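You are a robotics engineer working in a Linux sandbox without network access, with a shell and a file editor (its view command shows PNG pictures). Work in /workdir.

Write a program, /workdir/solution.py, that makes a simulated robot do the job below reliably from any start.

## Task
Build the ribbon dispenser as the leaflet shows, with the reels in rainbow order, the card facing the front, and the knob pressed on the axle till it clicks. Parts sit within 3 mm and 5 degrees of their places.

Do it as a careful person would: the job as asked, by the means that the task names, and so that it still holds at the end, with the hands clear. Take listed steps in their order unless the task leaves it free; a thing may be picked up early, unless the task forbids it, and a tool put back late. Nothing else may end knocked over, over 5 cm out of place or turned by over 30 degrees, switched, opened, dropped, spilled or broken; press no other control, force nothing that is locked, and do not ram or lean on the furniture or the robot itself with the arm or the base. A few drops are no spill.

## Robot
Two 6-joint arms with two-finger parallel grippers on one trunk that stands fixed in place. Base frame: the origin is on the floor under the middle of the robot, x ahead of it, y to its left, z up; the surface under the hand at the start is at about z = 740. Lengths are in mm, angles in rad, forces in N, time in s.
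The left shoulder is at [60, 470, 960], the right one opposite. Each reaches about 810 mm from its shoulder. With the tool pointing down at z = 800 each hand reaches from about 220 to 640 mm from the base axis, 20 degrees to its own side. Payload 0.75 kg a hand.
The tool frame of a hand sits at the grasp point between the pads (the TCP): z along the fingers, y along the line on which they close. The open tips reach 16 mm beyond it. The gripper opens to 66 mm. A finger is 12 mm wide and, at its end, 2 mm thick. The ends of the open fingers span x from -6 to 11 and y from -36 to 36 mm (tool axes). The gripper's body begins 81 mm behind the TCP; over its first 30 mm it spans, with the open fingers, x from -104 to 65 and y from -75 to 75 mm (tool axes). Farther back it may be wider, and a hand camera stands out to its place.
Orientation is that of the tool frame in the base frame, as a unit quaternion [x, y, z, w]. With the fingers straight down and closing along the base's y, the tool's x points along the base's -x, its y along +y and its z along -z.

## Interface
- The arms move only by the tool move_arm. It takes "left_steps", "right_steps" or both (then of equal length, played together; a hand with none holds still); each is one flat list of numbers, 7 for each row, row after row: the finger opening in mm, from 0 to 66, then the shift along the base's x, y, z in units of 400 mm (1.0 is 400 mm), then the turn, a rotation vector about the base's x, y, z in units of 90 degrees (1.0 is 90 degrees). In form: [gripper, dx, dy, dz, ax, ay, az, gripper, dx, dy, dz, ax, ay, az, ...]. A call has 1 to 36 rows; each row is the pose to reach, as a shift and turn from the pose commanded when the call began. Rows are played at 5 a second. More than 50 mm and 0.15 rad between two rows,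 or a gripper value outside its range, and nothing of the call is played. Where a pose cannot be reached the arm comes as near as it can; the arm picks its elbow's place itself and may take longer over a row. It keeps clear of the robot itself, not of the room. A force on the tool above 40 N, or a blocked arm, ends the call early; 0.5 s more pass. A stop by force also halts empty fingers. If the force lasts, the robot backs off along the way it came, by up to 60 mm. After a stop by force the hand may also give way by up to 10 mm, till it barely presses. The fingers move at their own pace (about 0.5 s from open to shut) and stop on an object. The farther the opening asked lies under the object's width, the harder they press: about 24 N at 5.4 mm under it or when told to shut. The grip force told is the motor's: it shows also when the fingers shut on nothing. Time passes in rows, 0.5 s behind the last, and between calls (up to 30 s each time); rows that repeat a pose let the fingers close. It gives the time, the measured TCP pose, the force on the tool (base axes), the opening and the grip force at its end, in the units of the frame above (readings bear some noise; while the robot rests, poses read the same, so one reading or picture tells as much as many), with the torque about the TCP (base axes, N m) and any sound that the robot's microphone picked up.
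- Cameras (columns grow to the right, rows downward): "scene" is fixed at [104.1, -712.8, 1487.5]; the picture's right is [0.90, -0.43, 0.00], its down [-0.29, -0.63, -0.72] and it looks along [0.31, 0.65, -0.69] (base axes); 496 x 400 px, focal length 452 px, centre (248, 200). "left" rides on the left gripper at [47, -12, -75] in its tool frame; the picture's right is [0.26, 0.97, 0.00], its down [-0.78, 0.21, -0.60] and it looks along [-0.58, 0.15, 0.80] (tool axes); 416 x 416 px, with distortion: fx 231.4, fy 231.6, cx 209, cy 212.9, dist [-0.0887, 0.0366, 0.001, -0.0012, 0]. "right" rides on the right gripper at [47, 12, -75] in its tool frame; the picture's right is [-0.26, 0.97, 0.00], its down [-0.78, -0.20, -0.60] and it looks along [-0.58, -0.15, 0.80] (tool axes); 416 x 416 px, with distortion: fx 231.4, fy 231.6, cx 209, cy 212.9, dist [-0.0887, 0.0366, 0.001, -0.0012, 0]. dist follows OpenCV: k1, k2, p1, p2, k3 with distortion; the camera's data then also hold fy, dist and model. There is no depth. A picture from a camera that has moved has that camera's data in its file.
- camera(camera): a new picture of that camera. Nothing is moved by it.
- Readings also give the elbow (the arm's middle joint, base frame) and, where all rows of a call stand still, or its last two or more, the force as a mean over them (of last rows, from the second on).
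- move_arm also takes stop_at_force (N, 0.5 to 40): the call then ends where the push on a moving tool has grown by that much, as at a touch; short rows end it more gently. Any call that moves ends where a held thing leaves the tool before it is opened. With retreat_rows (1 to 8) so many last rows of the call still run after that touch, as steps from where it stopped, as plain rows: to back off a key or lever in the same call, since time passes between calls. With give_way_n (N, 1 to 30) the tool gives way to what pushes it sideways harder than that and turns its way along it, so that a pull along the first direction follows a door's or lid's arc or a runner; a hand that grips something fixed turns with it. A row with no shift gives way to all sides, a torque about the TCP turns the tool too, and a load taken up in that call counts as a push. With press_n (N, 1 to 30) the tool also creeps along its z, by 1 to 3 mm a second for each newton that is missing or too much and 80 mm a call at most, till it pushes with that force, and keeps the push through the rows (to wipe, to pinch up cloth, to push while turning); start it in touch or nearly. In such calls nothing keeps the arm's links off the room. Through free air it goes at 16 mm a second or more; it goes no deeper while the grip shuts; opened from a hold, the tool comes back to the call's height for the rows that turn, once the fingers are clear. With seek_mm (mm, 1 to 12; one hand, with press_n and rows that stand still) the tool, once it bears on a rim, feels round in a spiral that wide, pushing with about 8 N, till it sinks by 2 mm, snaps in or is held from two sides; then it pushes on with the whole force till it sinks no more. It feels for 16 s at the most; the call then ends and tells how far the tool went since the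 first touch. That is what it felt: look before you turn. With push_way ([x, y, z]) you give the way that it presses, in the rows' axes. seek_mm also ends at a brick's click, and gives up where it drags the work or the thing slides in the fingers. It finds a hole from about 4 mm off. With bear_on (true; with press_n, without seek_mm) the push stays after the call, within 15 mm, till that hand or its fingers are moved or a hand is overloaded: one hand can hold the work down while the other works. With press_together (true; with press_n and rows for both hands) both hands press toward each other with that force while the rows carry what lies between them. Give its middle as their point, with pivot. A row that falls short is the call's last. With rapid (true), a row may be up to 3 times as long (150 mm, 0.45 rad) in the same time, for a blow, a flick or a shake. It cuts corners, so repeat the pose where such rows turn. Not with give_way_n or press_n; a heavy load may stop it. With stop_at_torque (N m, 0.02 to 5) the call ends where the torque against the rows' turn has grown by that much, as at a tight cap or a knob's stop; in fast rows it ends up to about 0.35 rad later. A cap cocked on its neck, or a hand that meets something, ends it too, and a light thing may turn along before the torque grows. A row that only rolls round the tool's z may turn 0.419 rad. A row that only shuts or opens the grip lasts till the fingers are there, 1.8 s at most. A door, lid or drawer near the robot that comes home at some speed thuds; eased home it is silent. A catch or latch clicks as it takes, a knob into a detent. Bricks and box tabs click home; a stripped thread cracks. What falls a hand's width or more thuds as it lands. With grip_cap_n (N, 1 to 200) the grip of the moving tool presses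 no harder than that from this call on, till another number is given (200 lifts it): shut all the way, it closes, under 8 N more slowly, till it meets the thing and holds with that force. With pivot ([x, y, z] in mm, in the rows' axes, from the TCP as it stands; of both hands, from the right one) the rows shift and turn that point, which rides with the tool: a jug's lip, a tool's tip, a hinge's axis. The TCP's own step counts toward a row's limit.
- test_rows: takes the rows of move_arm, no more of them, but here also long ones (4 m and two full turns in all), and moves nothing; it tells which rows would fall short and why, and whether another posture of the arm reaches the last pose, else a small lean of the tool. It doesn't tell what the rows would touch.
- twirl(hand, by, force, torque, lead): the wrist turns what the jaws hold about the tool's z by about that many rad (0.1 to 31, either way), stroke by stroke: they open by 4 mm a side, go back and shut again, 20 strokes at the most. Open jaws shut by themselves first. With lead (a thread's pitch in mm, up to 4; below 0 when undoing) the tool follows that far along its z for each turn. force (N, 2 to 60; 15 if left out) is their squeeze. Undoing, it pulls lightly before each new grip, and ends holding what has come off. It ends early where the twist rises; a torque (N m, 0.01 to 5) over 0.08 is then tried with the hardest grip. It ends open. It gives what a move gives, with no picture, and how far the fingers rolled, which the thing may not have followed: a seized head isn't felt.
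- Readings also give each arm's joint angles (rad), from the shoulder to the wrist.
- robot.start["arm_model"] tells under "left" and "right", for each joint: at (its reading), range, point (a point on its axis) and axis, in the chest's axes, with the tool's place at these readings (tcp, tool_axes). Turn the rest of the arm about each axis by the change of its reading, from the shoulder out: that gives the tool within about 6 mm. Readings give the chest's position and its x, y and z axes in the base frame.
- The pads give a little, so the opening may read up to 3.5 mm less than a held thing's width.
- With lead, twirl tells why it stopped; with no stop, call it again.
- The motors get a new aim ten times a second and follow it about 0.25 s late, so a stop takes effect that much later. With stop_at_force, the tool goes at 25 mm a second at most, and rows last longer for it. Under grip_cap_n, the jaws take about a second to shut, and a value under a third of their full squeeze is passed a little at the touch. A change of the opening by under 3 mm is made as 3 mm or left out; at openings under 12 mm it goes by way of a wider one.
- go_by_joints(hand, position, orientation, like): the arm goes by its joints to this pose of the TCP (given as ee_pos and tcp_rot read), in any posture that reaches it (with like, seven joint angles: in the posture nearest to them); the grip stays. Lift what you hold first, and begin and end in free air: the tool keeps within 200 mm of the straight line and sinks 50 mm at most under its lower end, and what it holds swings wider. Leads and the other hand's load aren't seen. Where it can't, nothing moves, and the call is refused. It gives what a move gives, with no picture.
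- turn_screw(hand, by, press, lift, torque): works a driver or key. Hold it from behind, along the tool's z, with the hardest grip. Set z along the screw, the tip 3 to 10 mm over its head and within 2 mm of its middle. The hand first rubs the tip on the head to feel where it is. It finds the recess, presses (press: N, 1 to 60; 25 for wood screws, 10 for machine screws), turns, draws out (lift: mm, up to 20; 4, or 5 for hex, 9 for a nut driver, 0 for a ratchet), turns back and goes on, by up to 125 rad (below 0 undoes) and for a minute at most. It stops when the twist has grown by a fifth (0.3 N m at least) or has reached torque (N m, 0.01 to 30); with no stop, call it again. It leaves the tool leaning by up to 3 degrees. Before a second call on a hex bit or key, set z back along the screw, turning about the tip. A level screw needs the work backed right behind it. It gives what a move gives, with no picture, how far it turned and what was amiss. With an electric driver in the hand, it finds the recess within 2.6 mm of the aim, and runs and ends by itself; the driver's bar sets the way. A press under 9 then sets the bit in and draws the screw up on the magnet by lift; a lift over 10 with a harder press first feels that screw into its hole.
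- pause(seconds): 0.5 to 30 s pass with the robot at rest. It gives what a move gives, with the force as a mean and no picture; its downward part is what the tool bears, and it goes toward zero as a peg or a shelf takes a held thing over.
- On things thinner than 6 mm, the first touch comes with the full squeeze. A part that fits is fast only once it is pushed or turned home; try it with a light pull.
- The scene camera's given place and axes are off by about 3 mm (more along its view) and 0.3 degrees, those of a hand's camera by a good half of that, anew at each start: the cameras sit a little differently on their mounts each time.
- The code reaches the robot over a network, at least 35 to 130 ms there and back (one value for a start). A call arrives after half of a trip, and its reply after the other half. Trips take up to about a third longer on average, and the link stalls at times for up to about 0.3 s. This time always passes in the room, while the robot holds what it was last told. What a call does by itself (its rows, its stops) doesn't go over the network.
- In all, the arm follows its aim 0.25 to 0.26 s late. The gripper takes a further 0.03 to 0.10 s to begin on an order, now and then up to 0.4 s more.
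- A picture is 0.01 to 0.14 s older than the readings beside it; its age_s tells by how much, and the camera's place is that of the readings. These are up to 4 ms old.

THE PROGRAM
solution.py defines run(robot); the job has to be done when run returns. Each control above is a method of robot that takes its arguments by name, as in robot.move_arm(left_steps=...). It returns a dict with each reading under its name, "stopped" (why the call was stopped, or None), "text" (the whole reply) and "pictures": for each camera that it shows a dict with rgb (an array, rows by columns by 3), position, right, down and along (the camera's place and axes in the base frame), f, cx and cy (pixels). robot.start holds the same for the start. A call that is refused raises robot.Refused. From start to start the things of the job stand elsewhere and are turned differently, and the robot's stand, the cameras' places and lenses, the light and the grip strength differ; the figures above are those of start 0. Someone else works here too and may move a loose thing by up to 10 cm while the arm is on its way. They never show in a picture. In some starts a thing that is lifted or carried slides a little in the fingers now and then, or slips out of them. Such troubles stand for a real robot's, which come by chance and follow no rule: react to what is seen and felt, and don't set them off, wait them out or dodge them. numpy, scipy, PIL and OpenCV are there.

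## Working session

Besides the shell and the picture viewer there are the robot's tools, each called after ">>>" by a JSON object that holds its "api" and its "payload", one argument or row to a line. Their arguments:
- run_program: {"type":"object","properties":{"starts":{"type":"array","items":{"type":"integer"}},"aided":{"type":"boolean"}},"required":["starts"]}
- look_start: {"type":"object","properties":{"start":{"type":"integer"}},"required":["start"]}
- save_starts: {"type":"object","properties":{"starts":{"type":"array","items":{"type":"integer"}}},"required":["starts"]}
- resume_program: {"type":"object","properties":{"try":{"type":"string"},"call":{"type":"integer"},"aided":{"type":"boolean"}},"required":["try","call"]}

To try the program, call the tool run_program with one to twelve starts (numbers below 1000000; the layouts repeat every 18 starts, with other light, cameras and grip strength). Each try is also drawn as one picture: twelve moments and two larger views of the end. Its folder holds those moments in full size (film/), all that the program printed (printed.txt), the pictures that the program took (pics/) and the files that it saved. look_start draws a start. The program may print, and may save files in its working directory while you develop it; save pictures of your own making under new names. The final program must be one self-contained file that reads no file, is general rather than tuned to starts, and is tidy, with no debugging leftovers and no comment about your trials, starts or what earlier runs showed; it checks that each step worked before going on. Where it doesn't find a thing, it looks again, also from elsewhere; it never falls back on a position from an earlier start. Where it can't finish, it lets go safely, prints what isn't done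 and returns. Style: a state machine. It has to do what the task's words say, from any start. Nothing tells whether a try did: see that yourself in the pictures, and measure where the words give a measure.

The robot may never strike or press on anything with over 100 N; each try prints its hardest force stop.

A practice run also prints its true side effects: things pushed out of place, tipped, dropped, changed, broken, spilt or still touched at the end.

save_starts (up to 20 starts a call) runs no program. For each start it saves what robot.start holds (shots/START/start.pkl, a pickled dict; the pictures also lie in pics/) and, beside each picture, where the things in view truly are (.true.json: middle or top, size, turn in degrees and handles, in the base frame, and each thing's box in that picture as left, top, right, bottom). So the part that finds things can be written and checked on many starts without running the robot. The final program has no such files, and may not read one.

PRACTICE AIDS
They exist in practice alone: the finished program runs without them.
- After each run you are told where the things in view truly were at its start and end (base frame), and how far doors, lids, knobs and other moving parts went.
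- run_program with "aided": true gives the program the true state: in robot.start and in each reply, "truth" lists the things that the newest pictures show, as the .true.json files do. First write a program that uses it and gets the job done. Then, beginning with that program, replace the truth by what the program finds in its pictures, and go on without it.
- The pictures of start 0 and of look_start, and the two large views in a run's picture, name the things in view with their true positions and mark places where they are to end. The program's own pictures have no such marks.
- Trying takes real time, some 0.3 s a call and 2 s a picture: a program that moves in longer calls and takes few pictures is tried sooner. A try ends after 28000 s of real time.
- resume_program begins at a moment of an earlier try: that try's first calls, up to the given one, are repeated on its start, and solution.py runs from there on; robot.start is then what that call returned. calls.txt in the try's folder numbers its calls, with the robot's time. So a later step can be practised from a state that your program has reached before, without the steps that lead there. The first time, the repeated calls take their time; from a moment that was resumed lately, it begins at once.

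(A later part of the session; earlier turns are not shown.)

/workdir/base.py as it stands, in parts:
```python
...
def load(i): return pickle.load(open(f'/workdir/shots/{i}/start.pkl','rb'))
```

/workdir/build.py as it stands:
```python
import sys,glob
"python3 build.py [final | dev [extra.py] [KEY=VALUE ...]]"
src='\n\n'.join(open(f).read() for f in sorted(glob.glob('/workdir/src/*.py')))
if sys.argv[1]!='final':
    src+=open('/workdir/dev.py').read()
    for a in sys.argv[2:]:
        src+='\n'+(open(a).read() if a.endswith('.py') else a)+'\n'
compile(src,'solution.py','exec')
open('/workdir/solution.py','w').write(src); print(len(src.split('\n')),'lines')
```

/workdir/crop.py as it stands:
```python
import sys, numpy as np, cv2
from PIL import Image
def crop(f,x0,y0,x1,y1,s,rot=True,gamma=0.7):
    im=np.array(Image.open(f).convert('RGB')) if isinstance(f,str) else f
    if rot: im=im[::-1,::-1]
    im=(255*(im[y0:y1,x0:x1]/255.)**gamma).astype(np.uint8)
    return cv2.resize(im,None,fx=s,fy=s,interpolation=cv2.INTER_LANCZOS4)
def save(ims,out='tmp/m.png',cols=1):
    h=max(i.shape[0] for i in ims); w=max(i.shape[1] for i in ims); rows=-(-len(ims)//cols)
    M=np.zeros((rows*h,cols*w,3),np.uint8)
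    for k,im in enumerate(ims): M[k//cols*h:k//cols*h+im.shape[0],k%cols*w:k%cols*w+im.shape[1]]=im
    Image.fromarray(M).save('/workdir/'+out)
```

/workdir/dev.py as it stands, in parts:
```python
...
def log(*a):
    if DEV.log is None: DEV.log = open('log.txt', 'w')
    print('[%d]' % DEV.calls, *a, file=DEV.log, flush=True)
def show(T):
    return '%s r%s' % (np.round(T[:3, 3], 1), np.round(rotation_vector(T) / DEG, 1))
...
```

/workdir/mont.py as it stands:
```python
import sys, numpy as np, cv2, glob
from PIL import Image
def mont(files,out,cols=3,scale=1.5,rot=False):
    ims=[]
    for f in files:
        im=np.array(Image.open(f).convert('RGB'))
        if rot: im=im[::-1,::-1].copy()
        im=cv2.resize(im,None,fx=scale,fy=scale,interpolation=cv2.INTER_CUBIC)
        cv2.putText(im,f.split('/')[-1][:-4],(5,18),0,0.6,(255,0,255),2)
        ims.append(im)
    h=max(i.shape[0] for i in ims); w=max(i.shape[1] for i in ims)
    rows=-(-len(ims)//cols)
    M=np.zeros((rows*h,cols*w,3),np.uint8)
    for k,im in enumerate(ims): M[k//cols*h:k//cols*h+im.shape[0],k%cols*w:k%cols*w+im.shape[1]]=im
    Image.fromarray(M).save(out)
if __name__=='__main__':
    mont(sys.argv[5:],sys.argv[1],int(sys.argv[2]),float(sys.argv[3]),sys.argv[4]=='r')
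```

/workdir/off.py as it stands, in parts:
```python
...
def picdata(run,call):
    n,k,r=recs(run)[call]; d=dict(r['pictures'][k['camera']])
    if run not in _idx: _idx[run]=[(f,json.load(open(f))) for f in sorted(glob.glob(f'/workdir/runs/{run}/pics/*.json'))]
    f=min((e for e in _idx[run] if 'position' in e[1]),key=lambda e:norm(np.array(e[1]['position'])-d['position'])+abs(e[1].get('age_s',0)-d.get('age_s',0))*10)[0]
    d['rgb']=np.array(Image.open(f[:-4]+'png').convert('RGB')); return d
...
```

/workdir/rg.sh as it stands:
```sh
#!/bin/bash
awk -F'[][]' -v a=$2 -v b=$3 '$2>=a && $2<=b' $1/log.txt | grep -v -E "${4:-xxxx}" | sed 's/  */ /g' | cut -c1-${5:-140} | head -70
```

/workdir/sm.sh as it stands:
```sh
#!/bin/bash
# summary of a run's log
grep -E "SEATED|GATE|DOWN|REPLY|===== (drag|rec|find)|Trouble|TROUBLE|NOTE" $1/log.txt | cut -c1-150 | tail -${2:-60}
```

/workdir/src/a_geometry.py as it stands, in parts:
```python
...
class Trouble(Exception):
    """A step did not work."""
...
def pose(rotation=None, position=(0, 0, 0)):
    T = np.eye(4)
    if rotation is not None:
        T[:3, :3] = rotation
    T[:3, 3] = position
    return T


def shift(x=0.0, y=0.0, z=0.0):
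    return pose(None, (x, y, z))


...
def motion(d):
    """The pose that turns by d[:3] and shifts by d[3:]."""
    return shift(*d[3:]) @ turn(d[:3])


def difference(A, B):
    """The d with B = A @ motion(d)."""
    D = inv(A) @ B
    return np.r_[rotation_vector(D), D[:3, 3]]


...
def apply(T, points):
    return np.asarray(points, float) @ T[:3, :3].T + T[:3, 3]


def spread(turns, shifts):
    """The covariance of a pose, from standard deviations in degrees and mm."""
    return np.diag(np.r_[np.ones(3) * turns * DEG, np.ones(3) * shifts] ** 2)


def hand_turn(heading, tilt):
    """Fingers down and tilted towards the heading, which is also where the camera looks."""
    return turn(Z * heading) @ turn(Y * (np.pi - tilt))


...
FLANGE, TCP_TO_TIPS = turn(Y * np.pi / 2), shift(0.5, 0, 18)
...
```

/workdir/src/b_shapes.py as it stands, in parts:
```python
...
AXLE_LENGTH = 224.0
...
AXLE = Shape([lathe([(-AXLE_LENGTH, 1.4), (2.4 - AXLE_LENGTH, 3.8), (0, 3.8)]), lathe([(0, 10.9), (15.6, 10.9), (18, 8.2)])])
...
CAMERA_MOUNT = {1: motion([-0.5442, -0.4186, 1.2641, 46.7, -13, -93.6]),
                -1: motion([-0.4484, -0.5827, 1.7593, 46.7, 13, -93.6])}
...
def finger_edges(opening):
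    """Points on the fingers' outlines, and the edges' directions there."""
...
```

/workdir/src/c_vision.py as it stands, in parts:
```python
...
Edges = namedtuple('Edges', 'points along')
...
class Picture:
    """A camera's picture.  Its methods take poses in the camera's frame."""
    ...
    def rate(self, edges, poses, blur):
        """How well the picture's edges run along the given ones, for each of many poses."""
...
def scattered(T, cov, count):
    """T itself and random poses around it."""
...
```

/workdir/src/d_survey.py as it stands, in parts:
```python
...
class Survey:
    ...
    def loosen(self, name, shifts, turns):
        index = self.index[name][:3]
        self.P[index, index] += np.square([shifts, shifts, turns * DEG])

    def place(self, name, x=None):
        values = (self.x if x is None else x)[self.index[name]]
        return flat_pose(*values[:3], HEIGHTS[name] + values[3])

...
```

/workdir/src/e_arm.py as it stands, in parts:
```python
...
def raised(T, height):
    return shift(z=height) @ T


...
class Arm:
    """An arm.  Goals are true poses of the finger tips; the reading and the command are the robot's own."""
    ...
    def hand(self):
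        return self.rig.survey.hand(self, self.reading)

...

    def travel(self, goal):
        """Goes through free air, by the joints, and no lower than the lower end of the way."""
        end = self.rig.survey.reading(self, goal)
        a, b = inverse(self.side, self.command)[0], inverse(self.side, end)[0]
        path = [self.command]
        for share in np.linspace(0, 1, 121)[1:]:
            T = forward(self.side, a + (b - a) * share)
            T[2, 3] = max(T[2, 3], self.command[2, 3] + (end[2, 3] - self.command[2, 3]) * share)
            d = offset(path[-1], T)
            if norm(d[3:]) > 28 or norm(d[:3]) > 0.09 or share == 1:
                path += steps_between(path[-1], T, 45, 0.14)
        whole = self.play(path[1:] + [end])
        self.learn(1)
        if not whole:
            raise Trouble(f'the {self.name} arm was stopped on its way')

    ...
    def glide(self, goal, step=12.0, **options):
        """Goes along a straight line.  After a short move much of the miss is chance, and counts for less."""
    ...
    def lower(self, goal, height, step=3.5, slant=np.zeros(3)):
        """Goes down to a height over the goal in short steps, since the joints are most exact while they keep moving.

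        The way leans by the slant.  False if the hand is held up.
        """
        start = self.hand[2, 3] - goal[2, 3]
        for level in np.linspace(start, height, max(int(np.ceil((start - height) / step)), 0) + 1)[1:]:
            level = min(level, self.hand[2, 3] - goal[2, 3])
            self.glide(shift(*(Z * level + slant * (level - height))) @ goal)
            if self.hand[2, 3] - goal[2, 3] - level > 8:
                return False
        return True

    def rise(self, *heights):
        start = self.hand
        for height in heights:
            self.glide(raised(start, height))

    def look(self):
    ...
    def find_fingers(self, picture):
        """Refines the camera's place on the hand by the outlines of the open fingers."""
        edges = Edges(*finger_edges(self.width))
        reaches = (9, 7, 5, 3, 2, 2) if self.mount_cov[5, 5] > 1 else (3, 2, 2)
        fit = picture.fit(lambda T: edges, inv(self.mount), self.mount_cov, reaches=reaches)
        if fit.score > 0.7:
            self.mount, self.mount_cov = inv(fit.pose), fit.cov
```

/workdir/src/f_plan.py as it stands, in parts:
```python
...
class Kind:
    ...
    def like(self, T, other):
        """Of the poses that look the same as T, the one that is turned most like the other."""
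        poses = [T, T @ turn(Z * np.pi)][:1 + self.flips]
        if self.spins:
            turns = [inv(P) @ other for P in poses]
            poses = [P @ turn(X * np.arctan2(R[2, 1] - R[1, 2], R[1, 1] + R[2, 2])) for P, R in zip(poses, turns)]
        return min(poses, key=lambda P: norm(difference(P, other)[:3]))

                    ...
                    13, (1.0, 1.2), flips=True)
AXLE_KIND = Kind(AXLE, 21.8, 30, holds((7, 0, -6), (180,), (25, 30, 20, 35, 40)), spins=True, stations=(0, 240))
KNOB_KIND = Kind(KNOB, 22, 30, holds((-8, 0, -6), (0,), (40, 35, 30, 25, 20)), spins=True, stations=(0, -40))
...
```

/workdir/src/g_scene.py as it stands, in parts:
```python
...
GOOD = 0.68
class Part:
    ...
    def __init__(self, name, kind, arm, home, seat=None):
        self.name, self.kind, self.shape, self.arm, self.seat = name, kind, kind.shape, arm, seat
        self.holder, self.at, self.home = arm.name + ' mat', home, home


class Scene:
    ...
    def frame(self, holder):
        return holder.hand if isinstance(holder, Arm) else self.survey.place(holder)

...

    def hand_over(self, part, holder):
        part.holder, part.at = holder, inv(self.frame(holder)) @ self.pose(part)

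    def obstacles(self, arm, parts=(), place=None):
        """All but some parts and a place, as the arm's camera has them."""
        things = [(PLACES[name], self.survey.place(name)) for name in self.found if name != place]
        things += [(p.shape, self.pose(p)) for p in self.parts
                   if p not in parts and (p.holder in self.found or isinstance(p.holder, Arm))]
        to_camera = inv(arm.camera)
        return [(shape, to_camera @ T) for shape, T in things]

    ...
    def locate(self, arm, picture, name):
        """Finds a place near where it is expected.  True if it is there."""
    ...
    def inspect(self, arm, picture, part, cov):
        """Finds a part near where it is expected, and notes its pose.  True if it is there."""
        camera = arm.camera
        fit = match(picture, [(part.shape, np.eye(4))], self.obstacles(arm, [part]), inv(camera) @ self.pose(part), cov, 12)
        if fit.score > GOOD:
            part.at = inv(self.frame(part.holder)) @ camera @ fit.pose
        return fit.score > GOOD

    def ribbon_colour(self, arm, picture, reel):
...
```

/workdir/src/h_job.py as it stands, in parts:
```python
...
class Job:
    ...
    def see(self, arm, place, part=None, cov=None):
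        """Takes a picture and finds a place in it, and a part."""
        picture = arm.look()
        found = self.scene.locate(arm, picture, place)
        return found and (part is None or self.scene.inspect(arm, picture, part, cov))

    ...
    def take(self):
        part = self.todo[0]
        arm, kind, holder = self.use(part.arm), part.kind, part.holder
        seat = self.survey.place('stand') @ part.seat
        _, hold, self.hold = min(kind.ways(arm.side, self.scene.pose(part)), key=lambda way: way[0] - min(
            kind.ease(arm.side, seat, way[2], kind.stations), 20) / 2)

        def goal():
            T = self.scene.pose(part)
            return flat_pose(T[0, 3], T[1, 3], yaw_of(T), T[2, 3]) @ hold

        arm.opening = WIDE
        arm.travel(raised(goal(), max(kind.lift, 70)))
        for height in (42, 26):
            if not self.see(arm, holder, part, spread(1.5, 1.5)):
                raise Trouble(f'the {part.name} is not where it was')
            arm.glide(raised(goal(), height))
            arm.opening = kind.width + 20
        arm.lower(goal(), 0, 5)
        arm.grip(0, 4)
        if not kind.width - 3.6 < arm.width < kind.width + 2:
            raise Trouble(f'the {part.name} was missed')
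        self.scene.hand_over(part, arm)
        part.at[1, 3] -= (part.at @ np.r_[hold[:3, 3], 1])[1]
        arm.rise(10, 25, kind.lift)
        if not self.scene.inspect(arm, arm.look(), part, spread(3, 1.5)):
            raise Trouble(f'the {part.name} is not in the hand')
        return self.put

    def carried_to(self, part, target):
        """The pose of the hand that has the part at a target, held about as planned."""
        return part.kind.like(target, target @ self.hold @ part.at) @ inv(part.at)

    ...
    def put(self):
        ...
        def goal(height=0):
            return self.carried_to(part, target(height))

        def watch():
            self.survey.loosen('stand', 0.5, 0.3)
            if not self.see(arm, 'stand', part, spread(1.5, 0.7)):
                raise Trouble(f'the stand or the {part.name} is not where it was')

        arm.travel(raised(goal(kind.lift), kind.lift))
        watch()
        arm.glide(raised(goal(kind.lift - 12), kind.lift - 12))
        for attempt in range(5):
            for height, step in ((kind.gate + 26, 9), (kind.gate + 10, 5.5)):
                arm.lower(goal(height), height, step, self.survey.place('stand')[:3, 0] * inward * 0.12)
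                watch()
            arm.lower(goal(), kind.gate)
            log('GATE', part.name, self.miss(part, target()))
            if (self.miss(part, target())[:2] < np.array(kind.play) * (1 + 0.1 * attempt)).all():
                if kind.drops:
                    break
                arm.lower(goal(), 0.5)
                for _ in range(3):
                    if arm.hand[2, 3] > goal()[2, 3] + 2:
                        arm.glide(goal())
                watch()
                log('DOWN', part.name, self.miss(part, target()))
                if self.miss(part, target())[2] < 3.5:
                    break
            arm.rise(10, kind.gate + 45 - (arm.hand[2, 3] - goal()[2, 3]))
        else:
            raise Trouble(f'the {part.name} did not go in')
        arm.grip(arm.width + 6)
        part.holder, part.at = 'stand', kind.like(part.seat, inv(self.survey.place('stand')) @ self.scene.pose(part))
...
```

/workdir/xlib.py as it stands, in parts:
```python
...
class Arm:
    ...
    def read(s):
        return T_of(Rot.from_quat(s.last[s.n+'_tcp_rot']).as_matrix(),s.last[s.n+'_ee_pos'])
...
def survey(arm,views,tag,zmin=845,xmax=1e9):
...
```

View /workdir/tmp/m.png

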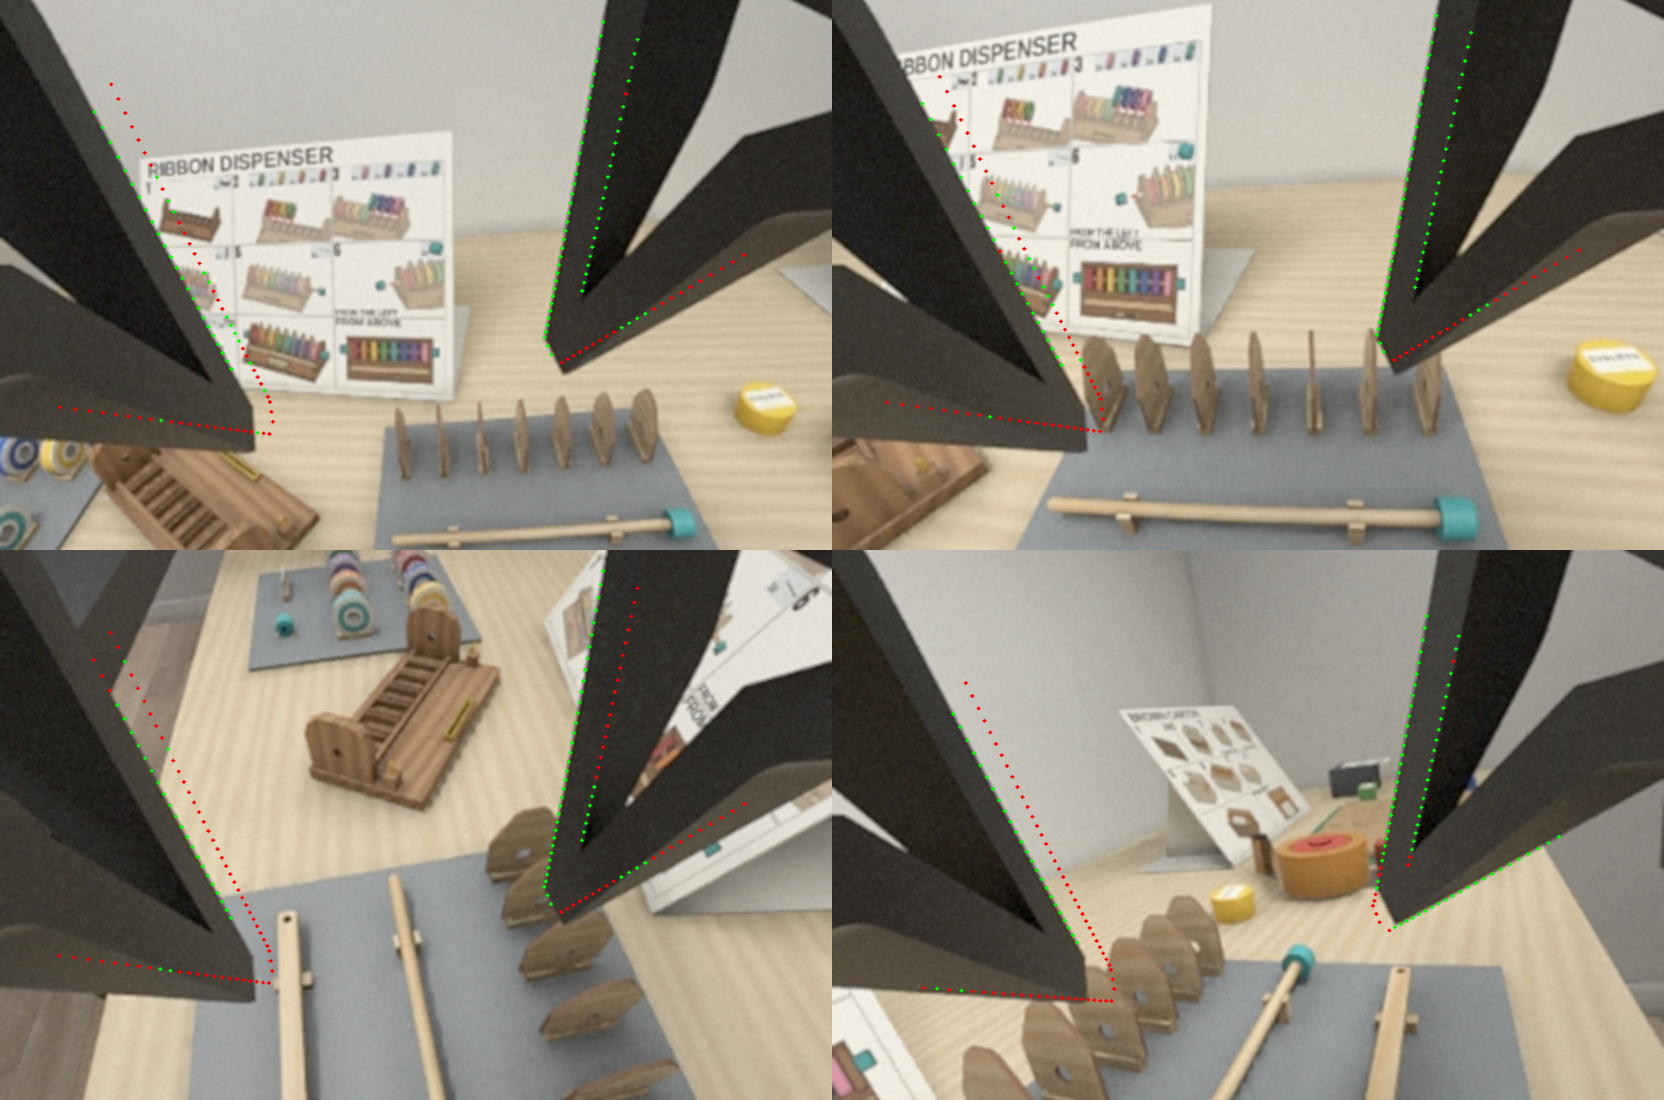

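```bash
cd /workdir && python3 - <<'E'
p='src/e_arm.py'; s=open(p).read()
a=s.index("        edges = Edges(*finger_edges(self.width))")
s=s[:a]+'''        edges, prior = Edges(*finger_edges(self.width)), inv(self.mount)
        starts = scattered(prior, self.mount_cov * 2, 4000)
        starts = starts[np.argsort(-picture.rate(edges, starts, 2))[:400:40]]
        fit = max((picture.fit(lambda T: edges, prior, self.mount_cov, start, (4, 3, 2, 2)) for start in starts),
                  key=lambda fit: fit.score)
        if fit.score > 0.72:
            self.mount, self.mount_cov = inv(fit.pose), fit.cov
        return fit
'''
open(p,'w').write(s)
E
cat > t26.py <<'E'
exec(open('off.py').read())
import time
def test(data,side):
    arm=Arm.__new__(Arm); arm.width=65.9; arm.mount,arm.mount_cov=CAMERA_MOUNT[side],spread(0.25,[1.5,1.5,4])
    fit=arm.find_fingers(Picture(data)); d=difference(inv(CAMERA_MOUNT[side]),fit.pose)
    return '%.2f %s'%(fit.score,np.round(d[3:],1))
t=time.time()
print([test(picdata('013_start9',c),-1) for c in (7,23,25,27,29,31,33)],time.time()-t)
print([test(picdata('013_start9',c),1) for c in (4,10,12,14,16,18,20)])
for s in range(18):
    st=pickle.load(open(f'shots/{s}/start.pkl','rb'))
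    print(s,test(st['pictures']['left'],1),'|',test(st['pictures']['right'],-1))
E
python3 t26.py
```

```text
['0.92 [2.8 2.3 0.7]', '0.94 [2.8 2.3 0.7]', '0.83 [2.8 2.3 0.7]', '0.92 [2.8 2.3 0.7]', '0.85 [2.8 2.3 0.7]', '0.96 [2.8 2.3 0.7]', '0.83 [2.8 2.3 1.1]'] 0.7425777912139893
['0.92 [ 1.2 -0.3  2.9]', '0.93 [ 1.2 -0.3  2.9]', '0.95 [ 1.2 -0.2  3. ]', '0.92 [ 1.1 -0.3  3. ]', '0.92 [ 1.1 -0.3  2.9]', '0.89 [ 1.1 -0.2  3. ]', '0.94 [ 1.2 -0.3  2.9]']
0 0.92 [ 0.9 -1.6  4. ] | 0.91 [ 0.6 -1.   5.6]
1 0.92 [ 4.8 -2.5  0.5] | 0.90 [3.  1.2 0.8]
2 0.93 [ 1.7 -1.9  0.6] | 0.95 [0.4 2.4 3.4]
3 0.93 [ 1.2 -1.3  3.6] | 0.93 [0.7 2.2 5.3]
4 0.93 [0.3 0.8 2.8] | 0.92 [1.4 0.  3. ]
5 0.93 [-0.   0.8  5.7] | 0.92 [2.4 0.4 2.9]
6 0.93 [-0.  -0.9  4. ] | 0.92 [1.3 0.7 2.9]
7 0.93 [ 2.1 -1.5  0.5] | 0.95 [1.2 0.6 4.4]
8 0.94 [-0.   0.   2.6] | 0.94 [-1.3 -0.6  4.1]
9 0.92 [ 1.1 -0.3  3. ] | 0.92 [2.8 2.3 0.7]
10 0.92 [ 3.9 -0.2 -0.4] | 0.90 [3.1 1.4 0.9]
11 0.94 [ 0.4 -0.   4.1] | 0.92 [-0.9 -0.6  5.4]
12 0.93 [ 0.3 -0.6  2.7] | 0.92 [1.4 0.5 3.5]
13 0.95 [ 0.3 -0.9  3.2] | 0.92 [3.9 0.3 0.8]
14 0.93 [-0.9 -1.3  4.8] | 0.92 [ 0.8 -0.4  3.5]
15 0.94 [0.1 0.3 3.9] | 0.93 [0.9 0.5 3.6]
16 0.90 [ 1.1 -0.1  1.8] | 0.95 [0.4 0.1 2.1]
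17 0.92 [-1.3 -0.4  5.1] | 0.93 [-0.3 -1.   4.7]
```

```bash
cd /workdir && python3 - <<'E'
import json,glob
for s in range(18):
    seen={}
    for f in glob.glob(f'shots/{s}/**/*.true.json',recursive=True):
        d=json.load(open(f)); d=d if isinstance(d,list) else d.get('things',d)
        for t in d: seen.setdefault(t['name'],t)
    g=lambda n:[v for k,v in seen.get(n,{}).items() if 'turn' in k]
    print(s,[(n[:12],g(n)) for n in seen if any(w in n for w in('card','knob','axle','bar'))])
E
```

```text
0 []
1 []
2 []
3 []
4 []
5 []
6 []
7 []
8 []
9 []
10 []
11 []
12 []
13 []
14 []
15 []
16 []
17 []
```

```bash
cd /workdir && python3 - <<'E'
p='src/e_arm.py'; s=open(p).read()
s=s.replace("        return fit\n","")
a=s.index("        start = self.hand[2, 3] - goal[2, 3]"); b=s.index("    def rise(self")
s=s[:a]+'''        now = self.hand[2, 3] - goal[2, 3]
        for k, level in enumerate(np.linspace(now, height, max(int(np.ceil((now - height) / step)), 0) + 1)[1:]):
            level = min(level, now)
            self.glide(shift(*(Z * level + slant * (level - height))) @ goal)
            before, now = now, self.hand[2, 3] - goal[2, 3]
            if k and now - level > 4 and before - now < 1.2:
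                return False
        return True

'''+s[b:]
s=s.replace('''        """Goes through free air, by the joints, and no lower than the lower end of the way."""
''','''        """Goes through free air, by the joints.  Neither the hand nor its load sinks under the straight way."""
        def bottom(T):
            return apply(T @ TCP_TO_TIPS, load)[:, 2].min()

''').replace("def travel(self, goal):","def travel(self, goal, load=np.zeros((1, 3))):")
s=s.replace("T[2, 3] = max(T[2, 3], self.command[2, 3] + (end[2, 3] - self.command[2, 3]) * share)","T[2, 3] += max(bottom(self.command) * (1 - share) + bottom(end) * share - bottom(T), 0)")
open(p,'w').write(s)

p='src/a_geometry.py'; s=open(p).read()
s=s.replace('''def hand_turn(''','''def carried(cov, T):
    """The covariance of a pose that lies at T in a frame whose own pose has the given covariance."""
    J = np.zeros((6, 6))
    J[:3, :3] = J[3:, 3:] = T[:3, :3].T
    J[3:, :3] = T[:3, :3].T @ np.cross(np.eye(3), T[:3, 3]).T
    return J @ cov @ J.T


def hand_turn(''')
open(p,'w').write(s)

p='src/g_scene.py'; s=open(p).read()
a=s.index("    def hand_over("); b=s.index("    def obstacles(")
s=s[:a]+'''    def grasp(self, part, arm, hold):
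        """Notes that the fingers have closed on a part, which squares it between them."""
        off = difference(np.eye(4), part.kind.like(inv(arm.hand) @ self.pose(part), inv(hold)) @ hold)
        part.holder, part.at = arm, motion(off * (0, 1, 0, 1, 0, 1)) @ inv(hold)
        part.cov = carried(spread(0.35, 0.5), part.at)

'''+s[b:]
s=s.replace('''            part.at = inv(self.frame(part.holder)) @ camera @ fit.pose
        return fit.score > GOOD
''','''            part.at, part.cov = inv(self.frame(part.holder)) @ camera @ fit.pose, fit.cov
        return fit.score > GOOD

    def inspect_held(self, picture, part):
        """Finds a part in the fingers.  Between their pads it may have slid a little, or a lot."""
        for turns, shifts in ((0.7, 0.7), (7, 5)):
            cov = part.cov + carried(spread([0.05, turns, 0.05], [shifts, 0.05, shifts]), part.at)
            if self.inspect(part.holder, picture, part, cov):
                return True
        return False
''')
s=s.replace("self.holder, self.at, self.home = arm.name + ' mat', home, home","self.holder, self.at, self.home, self.cov = arm.name + ' mat', home, home, None")
open(p,'w').write(s)

p='src/h_job.py'; s=open(p).read()
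s=s.replace('''        self.scene.hand_over(part, arm)
        part.at[1, 3] -= (part.at @ np.r_[hold[:3, 3], 1])[1]
        arm.rise(10, 25, kind.lift)
        if not self.scene.inspect(arm, arm.look(), part, spread(3, 1.5)):
            raise Trouble(f'the {part.name} is not in the hand')
        return self.put
''','''        self.scene.grasp(part, arm, hold)
        arm.rise(10, 25, kind.lift)
        if not self.scene.inspect_held(arm.look(), part):
            raise Trouble(f'the {part.name} is not in the hand')
        return {self.scene.axle: self.thread, self.scene.knob: self.press}.get(part, self.put)

    def watch(self, part, shifts=0.5, turns=0.3):
        """Finds the stand, which may have moved by so much, and the part in the hand."""
        self.survey.loosen('stand', shifts, turns)
        picture = part.arm.look()
        if not self.scene.locate(part.arm, picture, 'stand'):
            raise Trouble('the stand is not where it was')
        if not self.scene.inspect_held(picture, part):
            raise Trouble(f'the {part.name} is not in the hand')
''')
a=s.index("        def watch():"); b=s.index("        arm.travel(raised(goal(kind.lift)")
s=s[:a]+s[b:]
s=s.replace("watch()","self.watch(part)")
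s=s.replace('''                arm.lower(goal(), 0.5)
                for _ in range(3):
                    if arm.hand[2, 3] > goal()[2, 3] + 2:
                        arm.glide(goal())
''','''                if arm.lower(goal(), 0.5) and arm.hand[2, 3] > goal()[2, 3] + 2:
                    arm.glide(goal())
''')
s+='''
    def thread(self):
        axle, arm = self.scene.axle, self.right

        def target(out):
            return self.survey.place('stand') @ axle.seat @ shift(out)

        def goal(out):
            return self.carried_to(axle, target(out))

        def tip(length=AXLE_LENGTH):
            return apply(inv(target(0)) @ self.scene.pose(axle), [-length, 0, 0])

        arm.rise(60)
        arm.travel(raised(goal(150), 80), apply(axle.at, AXLE.corners))
        self.watch(axle)
        arm.travel(raised(goal(255), 60), apply(axle.at, AXLE.corners))
        self.watch(axle)
        arm.lower(goal(255), 0, 12)
        for out in (247, 240, 234, 229):
            arm.glide(goal(out))
            self.watch(axle)
            log('TIP', tip(), tip(0))
        for k, out in enumerate(np.arange(224, -1, -8)):
            arm.glide(goal(out))
            if k % 3 == 2:
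                self.survey.loosen('stand', 3, 1)
                self.see(arm, 'stand')
            log('TIP', out, tip(), tip(0), 'stand', show(self.survey.place('stand')))
        return None

    def press(self):
        return None
'''
open(p,'w').write(s)
p='src/f_plan.py'; s=open(p).read()
s=s.replace("stations=(0, 240)","stations=(0, 255)")
open(p,'w').write(s)
E
python3 build.py dev "STOP=lambda j,s: s=='choose' and len(j.todo)<=4"
```

```text
1434 lines
```

>>> {"api": "run_program", "payload": {
  "starts": [9]
}}

```text
start 9: the program ran to its end; ended at 539 s after 471 calls; force stops 0; side effects: rb divider1 is still touched; picture: runs/015_start9/film.png
truly, at the start (base frame, mm): ribbon stand middle [484.0, -16.0, 776.0], turned 57.0 degrees; ribbon reel middle [533.0, 289.0, 772.0], turned -179.0 degrees; ribbon reel middle [439.0, 227.0, 772.0], turned -179.0 degrees; ribbon reel middle [535.0, 169.0, 772.0], turned -179.0 degrees; ribbon reel middle [437.0, 347.0, 772.0], turned -179.0 degrees; ribbon reel middle [440.0, 167.0, 772.0], turned -179.0 degrees; ribbon reel middle [534.0, 229.0, 772.0], turned -179.0 degrees; ribbon reel middle [438.0, 287.0, 772.0], turned -179.0 degrees; ribbon reel middle [532.0, 349.0, 772.0], turned -179.0 degrees; plywood divider middle [530.0, -214.0, 782.0], turned 2.0 degrees; plywood divider middle [531.0, -252.0, 782.0], turned 2.0 degrees; plywood divider middle [532.0, -290.0, 782.0], turned 2.0 degrees; plywood divider middle [533.0, -328.0, 782.0], turned 2.0 degrees; plywood divider middle [534.0, -366.0, 782.0], turned 2.0 degrees; plywood divider middle [535.0, -404.0, 782.0], turned 2.0 degrees; plywood divider middle [536.0, -442.0, 782.0], turned 2.0 degrees
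truly, at the end (base frame, mm): ribbon stand middle [484.0, -16.0, 776.0], turned 57.0 degrees; ribbon reel middle [420.0, -79.0, 781.0], turned -33.0 degrees; ribbon reel middle [431.0, -57.0, 780.0], turned -33.0 degrees; ribbon reel middle [445.0, -36.0, 780.0], turned -33.0 degrees; ribbon reel middle [458.0, -15.0, 780.0], turned -33.0 degrees; ribbon reel middle [474.0, 5.0, 780.0], turned -33.0 degrees; ribbon reel middle [487.0, 27.0, 780.0], turned -33.0 degrees; ribbon reel middle [500.0, 49.0, 781.0], turned -32.0 degrees; ribbon reel middle [514.0, 70.0, 781.0], turned -33.0 degrees; plywood divider middle [426.0, -67.0, 790.0], turned -33.0 degrees; plywood divider middle [441.0, -46.0, 797.0], turned -32.0 degrees; plywood divider middle [530.0, -290.0, 782.0], turned 2.0 degrees; plywood divider middle [533.0, -366.0, 782.0], turned 2.0 degrees; plywood divider middle [534.0, -404.0, 782.0], turned 2.0 degrees; plywood divider middle [535.0, -442.0, 782.0], turned 2.0 degrees; axle rod middle [441.0, -331.0, 763.0], turned -178.0 degrees
061, in run
    state = self.enter(state)
  File "solution.py", line 1413, in _e
    return _enter(self, state)
  File "solution.py", line 1064, in enter
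    return state()
  File "solution.py", line 1265, in put
    self.watch(part)
    ~~~~~~~~~~^^^^^^
  File "solution.py", line 1228, in watch
    raise Trouble(f'the {part.name} is not in the hand')
sol.Trouble: the divider 2 is not in the hand

calls 471 sim 538 s, real 220 s
```

```bash
cd /workdir && ./sm.sh runs/015_start9 8; ./rg.sh runs/015_start9 385 480 "glide.*w (22|65)|RIGHT_MAT" 135 | grep -v "^\[4[0-2].*glide"; ls shots/0 shots/0/pics
```

```text
[385] GATE pink reel [ 0.5  1.1 15.7]
[390] SEATED pink reel [-0.4  0.1 -0.3] r[-0.  -0.4  0.1]
[424] GATE divider 1 [ 0.5  0.8 12.6]
[429] DOWN divider 1 [0.9 0.2 1.3]
[434] SEATED divider 1 [-0.1 -0.1  0.3] r[ 0.4 -0.2 -0. ]
[467] GATE divider 2 [ 0.2  0.  14.3]
    raise Trouble(f'the {part.name} is not in the hand')
sol.Trouble: the divider 2 is not in the hand
[385] glide left by [-0.1 -1. -2.7] err [ 1.1 -0.2 0.7] r[-0.2 -0.3 0.2] lead [-0.2 -0.5 -4.9] F [ 1.7 -2.1 3.4] w 13.1
[385] GATE pink reel [ 0.5 1.1 15.7]
[386] grip left 19.1 -> 19.2 0.0 hand moved [ 0.1 -0. -0.1] r[ 0. -0. -0.1]
[387] glide left by [ 0. 0. 10.] err [-1.9 2.4 -5.7] r[0.7 0.6 0.2] lead [ 5.2 -5.8 24.9] F [ 0.7 0.7 -5.2] w 19.2
[388] glide left by [ 1.9 -2.4 17.7] err [-0.2 0.3 -2.2] r[ 0.3 0.1 -0.3] lead [ 4.3 -4.6 24.9] F [-1.1 1.1 -4.8] w 19.2
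[390] fit STAND score 0.83 n 550 moved [ 0.1 0.1 -0.2] r[ 0. -0. 0.] sd [0.2 0.2 0.3] r[0.1 0.1 0.1] 0.05s
[390] fit REEL score 0.82 n 64 moved [-0.4 0.1 -0.3] r[ 0. -0.4 0.1] sd [0.2 0.3 1.1] r[2. 0.5 0.4] 0.02s
[390] SEATED pink reel [-0.4 0.1 -0.3] r[-0. -0.4 0.1]
[391] ===== choose divider 1 t=453 real 188
[391] ===== take divider 1 t=453 real 188
[392] travel left [260. 400. 990.] margin 86 err [ 2.7 -0.8 5.4] r[-0.5 -0.3 -0.5]
[393] travel right [ 529.5 -215.4 889.2] margin 66 err [-5.1 -4.7 -0.7] r[ 0.5 0.8 -0.1]
[394] fit DIVIDER score 0.79 n 79 moved [0.1 0.3 0.2] r[0.5 0.2 0.5] sd [0.2 0.4 1.2] r[0.7 0.3 0.4] 0.08s
[396] fit DIVIDER score 0.90 n 95 moved [ 0. -0.1 0.2] r[ 0. -0.1 -0.4] sd [0.2 0.4 1.1] r[0.7 0.3 0.3] 0.02s
[404] grip right 0 -> 1.7 32.7 hand moved [-0. -0.1 -0.2] r[-0. -0. -0.]
[408] fit DIVIDER score 0.85 n 79 moved [ 0.1 -0.1 -0.1] r[-0.1 -0.1 0. ] sd [0.1 0.3 0.8] r[0.5 0.2 0.3] 0.02s
[408] ===== put divider 1 t=476 real 194
[409] travel right [428.2 -68.8 897.1] margin 27 err [-0.3 -3.4 -0.2] r[-0.2 -0.3 0.3]
[410] fit STAND score 0.81 n 514 moved [-0.2 0.2 0. ] r[ 0. -0. -0.3] sd [0.2 0.2 0.3] r[0.1 0.1 0.1] 0.08s
[410] fit DIVIDER score 0.80 n 79 moved [-0. 0.1 -0. ] r[0.2 0. 0.1] sd [0.1 0.3 0.9] r[0.5 0.1 0.2] 0.02s
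[416] fit STAND score 0.82 n 463 moved [ 0.1 -0.1 0.1] r[0. 0. 0.] sd [0.2 0.1 0.4] r[0.1 0.1 0.1] 0.07s
[416] fit DIVIDER score 0.91 n 79 moved [-0. -0. -0.] r[-0. 0. -0.] sd [0.1 0.4 1. ] r[0.6 0.1 0.2] 0.03s
[420] fit STAND score 0.84 n 441 moved [-0.1 0.1 0.1] r[0. 0. 0.] sd [0.2 0.1 0.4] r[0.1 0.1 0.1] 0.07s
[420] fit DIVIDER score 0.78 n 79 moved [ 0. -0.1 0. ] r[-0.1 0. 0. ] sd [0.1 0.4 1.1] r[0.6 0.1 0.2] 0.13s
[424] GATE divider 1 [ 0.5 0.8 12.6]
[429] fit STAND score 0.91 n 394 moved [0.3 0.1 0.3] r[ 0. -0. -0.] sd [0.2 0.1 0.4] r[0.1 0.1 0.1] 0.06s
[429] fit DIVIDER score 0.71 n 59 moved [ 0. -0.1 0.6] r[ 0.1 -0. 0. ] sd [0.1 0.4 1.1] r[0.6 0.1 0.2] 0.12s
[429] DOWN divider 1 [0.9 0.2 1.3]
[430] grip right 7.7 -> 7.8 0.1 hand moved [-0.2 0.2 -1.5] r[0.1 0.3 0. ]
[431] glide right by [ 0. 0. 10.] err [-1.2 0.3 -1.1] r[-0. 0.3 -0.1] lead [ 5.6 5.9 22.3] F [ 4. 5.9 -3.5] w 7.8
[432] glide right by [ 1.2 -0.3 13.1] err [-0.6 0.7 0.4] r[0.3 0.1 0.1] lead [ 5.5 4.9 21.6] F [ 5.9 8.2 -2.2] w 7.8
[434] fit STAND score 0.85 n 547 moved [-0.1 -0. -0. ] r[ 0. 0. -0.] sd [0.2 0.1 0.3] r[0.1 0.1 0.1] 0.07s
[434] fit DIVIDER score 0.79 n 89 moved [-0.1 -0.1 0.3] r[ 0.4 -0.2 -0. ] sd [0.2 0.4 1.2] r[0.8 0.3 0.3] 0.18s
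[434] SEATED divider 1 [-0.1 -0.1 0.3] r[ 0.4 -0.2 -0. ]
[435] ===== choose divider 2 t=502 real 205
[435] ===== take divider 2 t=502 real 205
[436] travel right [ 530.8 -253.6 889.3] margin 82 err [ -5.8 -2. -16.2] r[-0.6 1.9 0.3]
[437] fit DIVIDER score 0.89 n 86 moved [ 0.1 0.1 -0.1] r[ 0.4 -0.1 0.3] sd [0.2 0.4 1.2] r[0.8 0.3 0.3] 0.02s
[439] fit DIVIDER score 0.93 n 93 moved [0. 0.1 0.1] r[ 0.1 -0. -0.1] sd [0.2 0.4 1.1] r[0.8 0.3 0.3] 0.02s
[440] glide right by [ -1. -1.8 -20.2] err [-0.3 -0.8 -1.2] r[ 0. -0. 0.2] lead [ 2.7 0.4 -4.4] F [1.8 1.5 3.5] w 23.0
[441] glide right by [ 0.3 0.8 -5. ] err [-0.2 -0.3 -0.7] r[0. 0.1 0. ] lead [ 2.8 0.5 -3.9] F [2.6 0.8 3.9] w 23.0
[442] glide right by [ 0.2 0.3 -4.2] err [ 0.6 -1.5 -0.3] r[-0.2 -0. -0.1] lead [ 2.1 1.8 -4.1] F [2. 0.7 3.3] w 23.0
[443] glide right by [-0.6 1.5 -4.7] err [ 1. -1.6 0.5] r[-0.2 -0.1 -0.2] lead [ 1.4 2.6 -4.8] F [1.6 1.1 4.2] w 23.0
[444] glide right by [-1. 1.6 -5.4] err [ 0.6 -0.8 -0.3] r[-0.3 -0. -0.1] lead [ 1.2 2.4 -4.3] F [0.9 0.3 4. ] w 23.0
[445] glide right by [-0.6 0.8 -4.7] err [-0.5 -0. -1.3] r[-0. 0.1 0. ] lead [ 2. 2.1 -3.1] F [1.6 0.9 3.7] w 23.0
[446] grip right 0 -> 1.7 32.8 hand moved [-0.5 0.6 -1. ] r[0.2 0.1 0. ]
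[447] glide right by [ 0. 0. 10.] err [-2.5 -0.2 -2. ] r[ 0. 0.3 -0.2] lead [ 8.6 4.7 19.8] F [-0.2 0.4 -5.1] w 1.7
[448] glide right by [ 2.5 0.2 17. ] err [-0.5 0.4 -0.5] r[ 0. -0.1 0.2] lead [ 7.6 3.8 20.1] F [-0.3 -0.8 -5.9] w 1.7
[449] glide right by [ 0.5 -0.4 60.5] err [0.7 0.4 0.4] r[-0.1 -0. 0.2] lead [ 4.6 2.1 20.5] F [ 0.7 1.5 -5.6] w 1.7
[450] fit DIVIDER score 0.86 n 77 moved [ 0.6 -0.2 -0.1] r[-0.2 -0.6 0.1] sd [0.1 0.3 0.8] r[0.5 0.2 0.3] 0.02s
[450] ===== put divider 2 t=519 real 211
shots/0:
pics
start.pkl

shots/0/pics:
000_left.json
000_left.png
000_left.true.json
000_right.json
000_right.png
000_right.true.json
000_scene.json
000_scene.png
000_scene.true.json
```

```bash
cd /workdir && ./rg.sh runs/015_start9 451 480 "xxx" 135; python3 mont.py tmp/m.jpg 3 0.7 n $(ls runs/015_start9/ov/04[5-7]*DIV* | tail -3); head -c 700 shots/0/pics/000_scene.true.json; grep -ho '"name": "[^"]*"' shots/*/pics/*.true.json | sort | uniq -c | sort -rn | head -14
```

```text
[451] travel right [440.8 -46.8 895.2] margin 5 err [-1.7 -4. 0.3] r[-0.3 -0.1 0. ]
[452] fit STAND score 0.86 n 685 moved [ 0.1 -0.2 -0.1] r[ 0. 0. -0.] sd [0.2 0.1 0.3] r[0.1 0.1 0.1] 0.10s
[452] fit DIVIDER score 0.81 n 76 moved [-0. 0.1 -0. ] r[ 0.1 -0.1 0.1] sd [0.1 0.3 0.9] r[0.6 0.1 0.2] 0.02s
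[453] glide right by [ 2.2 3.5 -12.2] err [1.1 0.5 2.3] r[ 0.1 -0.6 0. ] lead [ 0.7 3.4 -2.8] F [-0.3 -0.5 2.2] w 1.7
[454] glide right by [-1.1 -0.5 -7.3] err [0.5 0.9 1.6] r[ 0.4 -0.4 0.1] lead [ 0.8 2.8 -3.6] F [2.1 1.9 4. ] w 1.7
[455] glide right by [-0.5 -0.9 -8.9] err [-0.2 0.2 -0.2] r[-0.3 0.2 0.2] lead [ 1.1 2.9 -2.7] F [-0.1 1.6 2.9] w 1.7
[456] glide right by [ 0.2 -0.2 -7. ] err [-0.1 0.2 -0.1] r[-0.2 0. 0.1] lead [ 1.3 2.8 -2.7] F [1.7 2. 3.4] w 1.7
[457] glide right by [ 0.1 -0.2 -7.2] err [0.5 1. 0.1] r[-0.2 0. 0.1] lead [ 0.8 1.9 -2.9] F [1.3 2.3 3.5] w 1.7
[458] glide right by [-0.5 -1. -7.3] err [ 0.3 1. -1.6] r[ 0.1 -0.1 0.1] lead [ 0.8 1.5 -1.2] F [2. 3.1 2.9] w 1.7
[459] fit STAND score 0.88 n 603 moved [-0. 0.1 0.1] r[0. 0. 0.] sd [0.2 0.1 0.3] r[0.1 0.1 0.1] 0.12s
[459] fit DIVIDER score 0.58 n 78 moved [ 0.1 -1.3 0.5] r[-0.7 -0.1 -0. ] sd [0.1 0.4 1. ] r[0.7 0.1 0.2] 0.17s
[459] fit DIVIDER score 0.75 n 78 moved [ 0.1 -2.5 4.6] r[-1.9 -0.1 0. ] sd [0.1 0.5 1.4] r[1.1 0.1 0.2] 0.15s
[460] glide right by [ 1.4 -2.2 -4.7] err [ 0.2 -0.3 -0.7] r[ 0. 0.2 -0.1] lead [ 0.7 2.2 -1.3] F [2.4 3.1 2.3] w 1.7
[461] glide right by [-0.2 0.3 -4. ] err [ 0. -0.5 0.6] r[ 0.1 0. -0.1] lead [ 0.8 2.6 -2.3] F [2. 1.9 3.3] w 1.7
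[462] glide right by [-0. 0.5 -5.2] err [0.4 0.1 0.9] r[ 0.2 0. -0.1] lead [ 0.5 2.3 -2.8] F [1.6 2.1 3.8] w 1.7
[463] glide right by [-0.4 -0.1 -5.5] err [-0.3 -0.5 0. ] r[ 0. 0.2 -0.2] lead [ 0.9 2.8 -2.4] F [-2. -2.2 1.9] w 1.7
[464] fit STAND score 0.91 n 467 moved [0. 0.2 0. ] r[0. 0. 0.] sd [0.2 0.1 0.3] r[0.1 0.1 0.1] 0.07s
[464] fit DIVIDER score 0.69 n 79 moved [ 0. -0.2 -0.3] r[-0.6 -0.1 -0. ] sd [0.1 0.4 1.2] r[0.8 0.1 0.2] 0.14s
[465] glide right by [ 0.5 0.6 -3. ] err [-0.2 -0.7 -1.2] r[-0.1 0.1 -0.3] lead [ 0.9 3.2 -1.3] F [2.4 2.9 2.7] w 1.7
[466] glide right by [ 0.2 0.7 -1.9] err [ 0.1 -0.6 -1.1] r[-0. -0.1 -0. ] lead [ 0.8 3.4 -0.8] F [2.5 3.8 2.7] w 1.7
[467] glide right by [-0.1 0.6 -1.9] err [0. 0. 1.3] r[ 0.1 -0.1 -0.1] lead [ 0.9 3. -2.8] F [-0.9 -2. 3.1] w 1.7
[467] GATE divider 2 [ 0.2 0. 14.3]
[468] glide right by [-0. -0. -3.5] err [-0.2 0.5 0.8] r[ 0.1 -0.1 -0.1] lead [ 1.1 2.5 -2.8] F [-0.1 -0.1 3.2] w 1.7
[469] glide right by [ 0.2 -0.5 -4.2] err [-0.1 1.4 2.7] r[ 0.2 -0.5 0.1] lead [ 1.3 1.4 -5.1] F [ 5.1 9.5 10.3] w 1.7
[470] glide right by [ 0.1 -1.4 -6.1] err [-0. 1.6 6. ] r[ 0.2 -0.5 0.1] lead [ 1.4 0.6 -9.8] F [-2.8 -1.4 10.4] w 1.7
[471] fit STAND score 0.91 n 446 moved [-0. 0. 0.2] r[0. 0. 0.] sd [0.2 0.1 0.3] r[0.1 0.1 0.1] 0.06s
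[471] fit DIVIDER score 0.62 n 55 moved [ 0. -0. 0.5] r[ 0.1 -0. 0.1] sd [0.1 0.4 1.1] r[0.7 0.1 0.2] 0.11s
[471] fit DIVIDER score 0.59 n 57 moved [ 0. -0.4 2. ] r[ 0.6 -0. 0. ] sd [0.1 0.4 1.3] r[0.8 0.1 0.2] 0.08s
[471] Traceback (most recent call last):
{"time_s": 0.0, "things": [{"name": "ribbon stand", "centre": [409.0, -47.0, 776.0], "size": [216.0, 110.0, 72.0], "yaw": 149.0, "tilt": 0, "foot_top_z": [740.0, 811.0], "box": [194, 187, 293, 233]}, {"name": "ribbon reel", "centre": [515.0, 331.0, 772.0], "size": [50.0, 50.0, 14.0], "yaw": 179.0, "tilt": 90, "foot_top_z": [747.0, 798.0]}, {"name": "ribbon reel", "centre": [419.0, 272.0, 772.0], "size": [50.0, 50.0, 14.0], "yaw": 179.0, "tilt": 90, "foot_top_z": [747.0, 798.0], "box": [190, 117, 209, 135]}, {"name": "ribbon reel", "centre": [514.0, 211.0, 772.0], "size": [50.0, 50.0, 14.0], "yaw": 179.0, "tilt": 90, "foot_top_z": [747.0, 798.0], "box": [234, 121, 250, 137]}, {"name": "ribbon    432 "name": "ribbon reel"
    378 "name": "plywood divider"
     54 "name": "ribbon stand"
```

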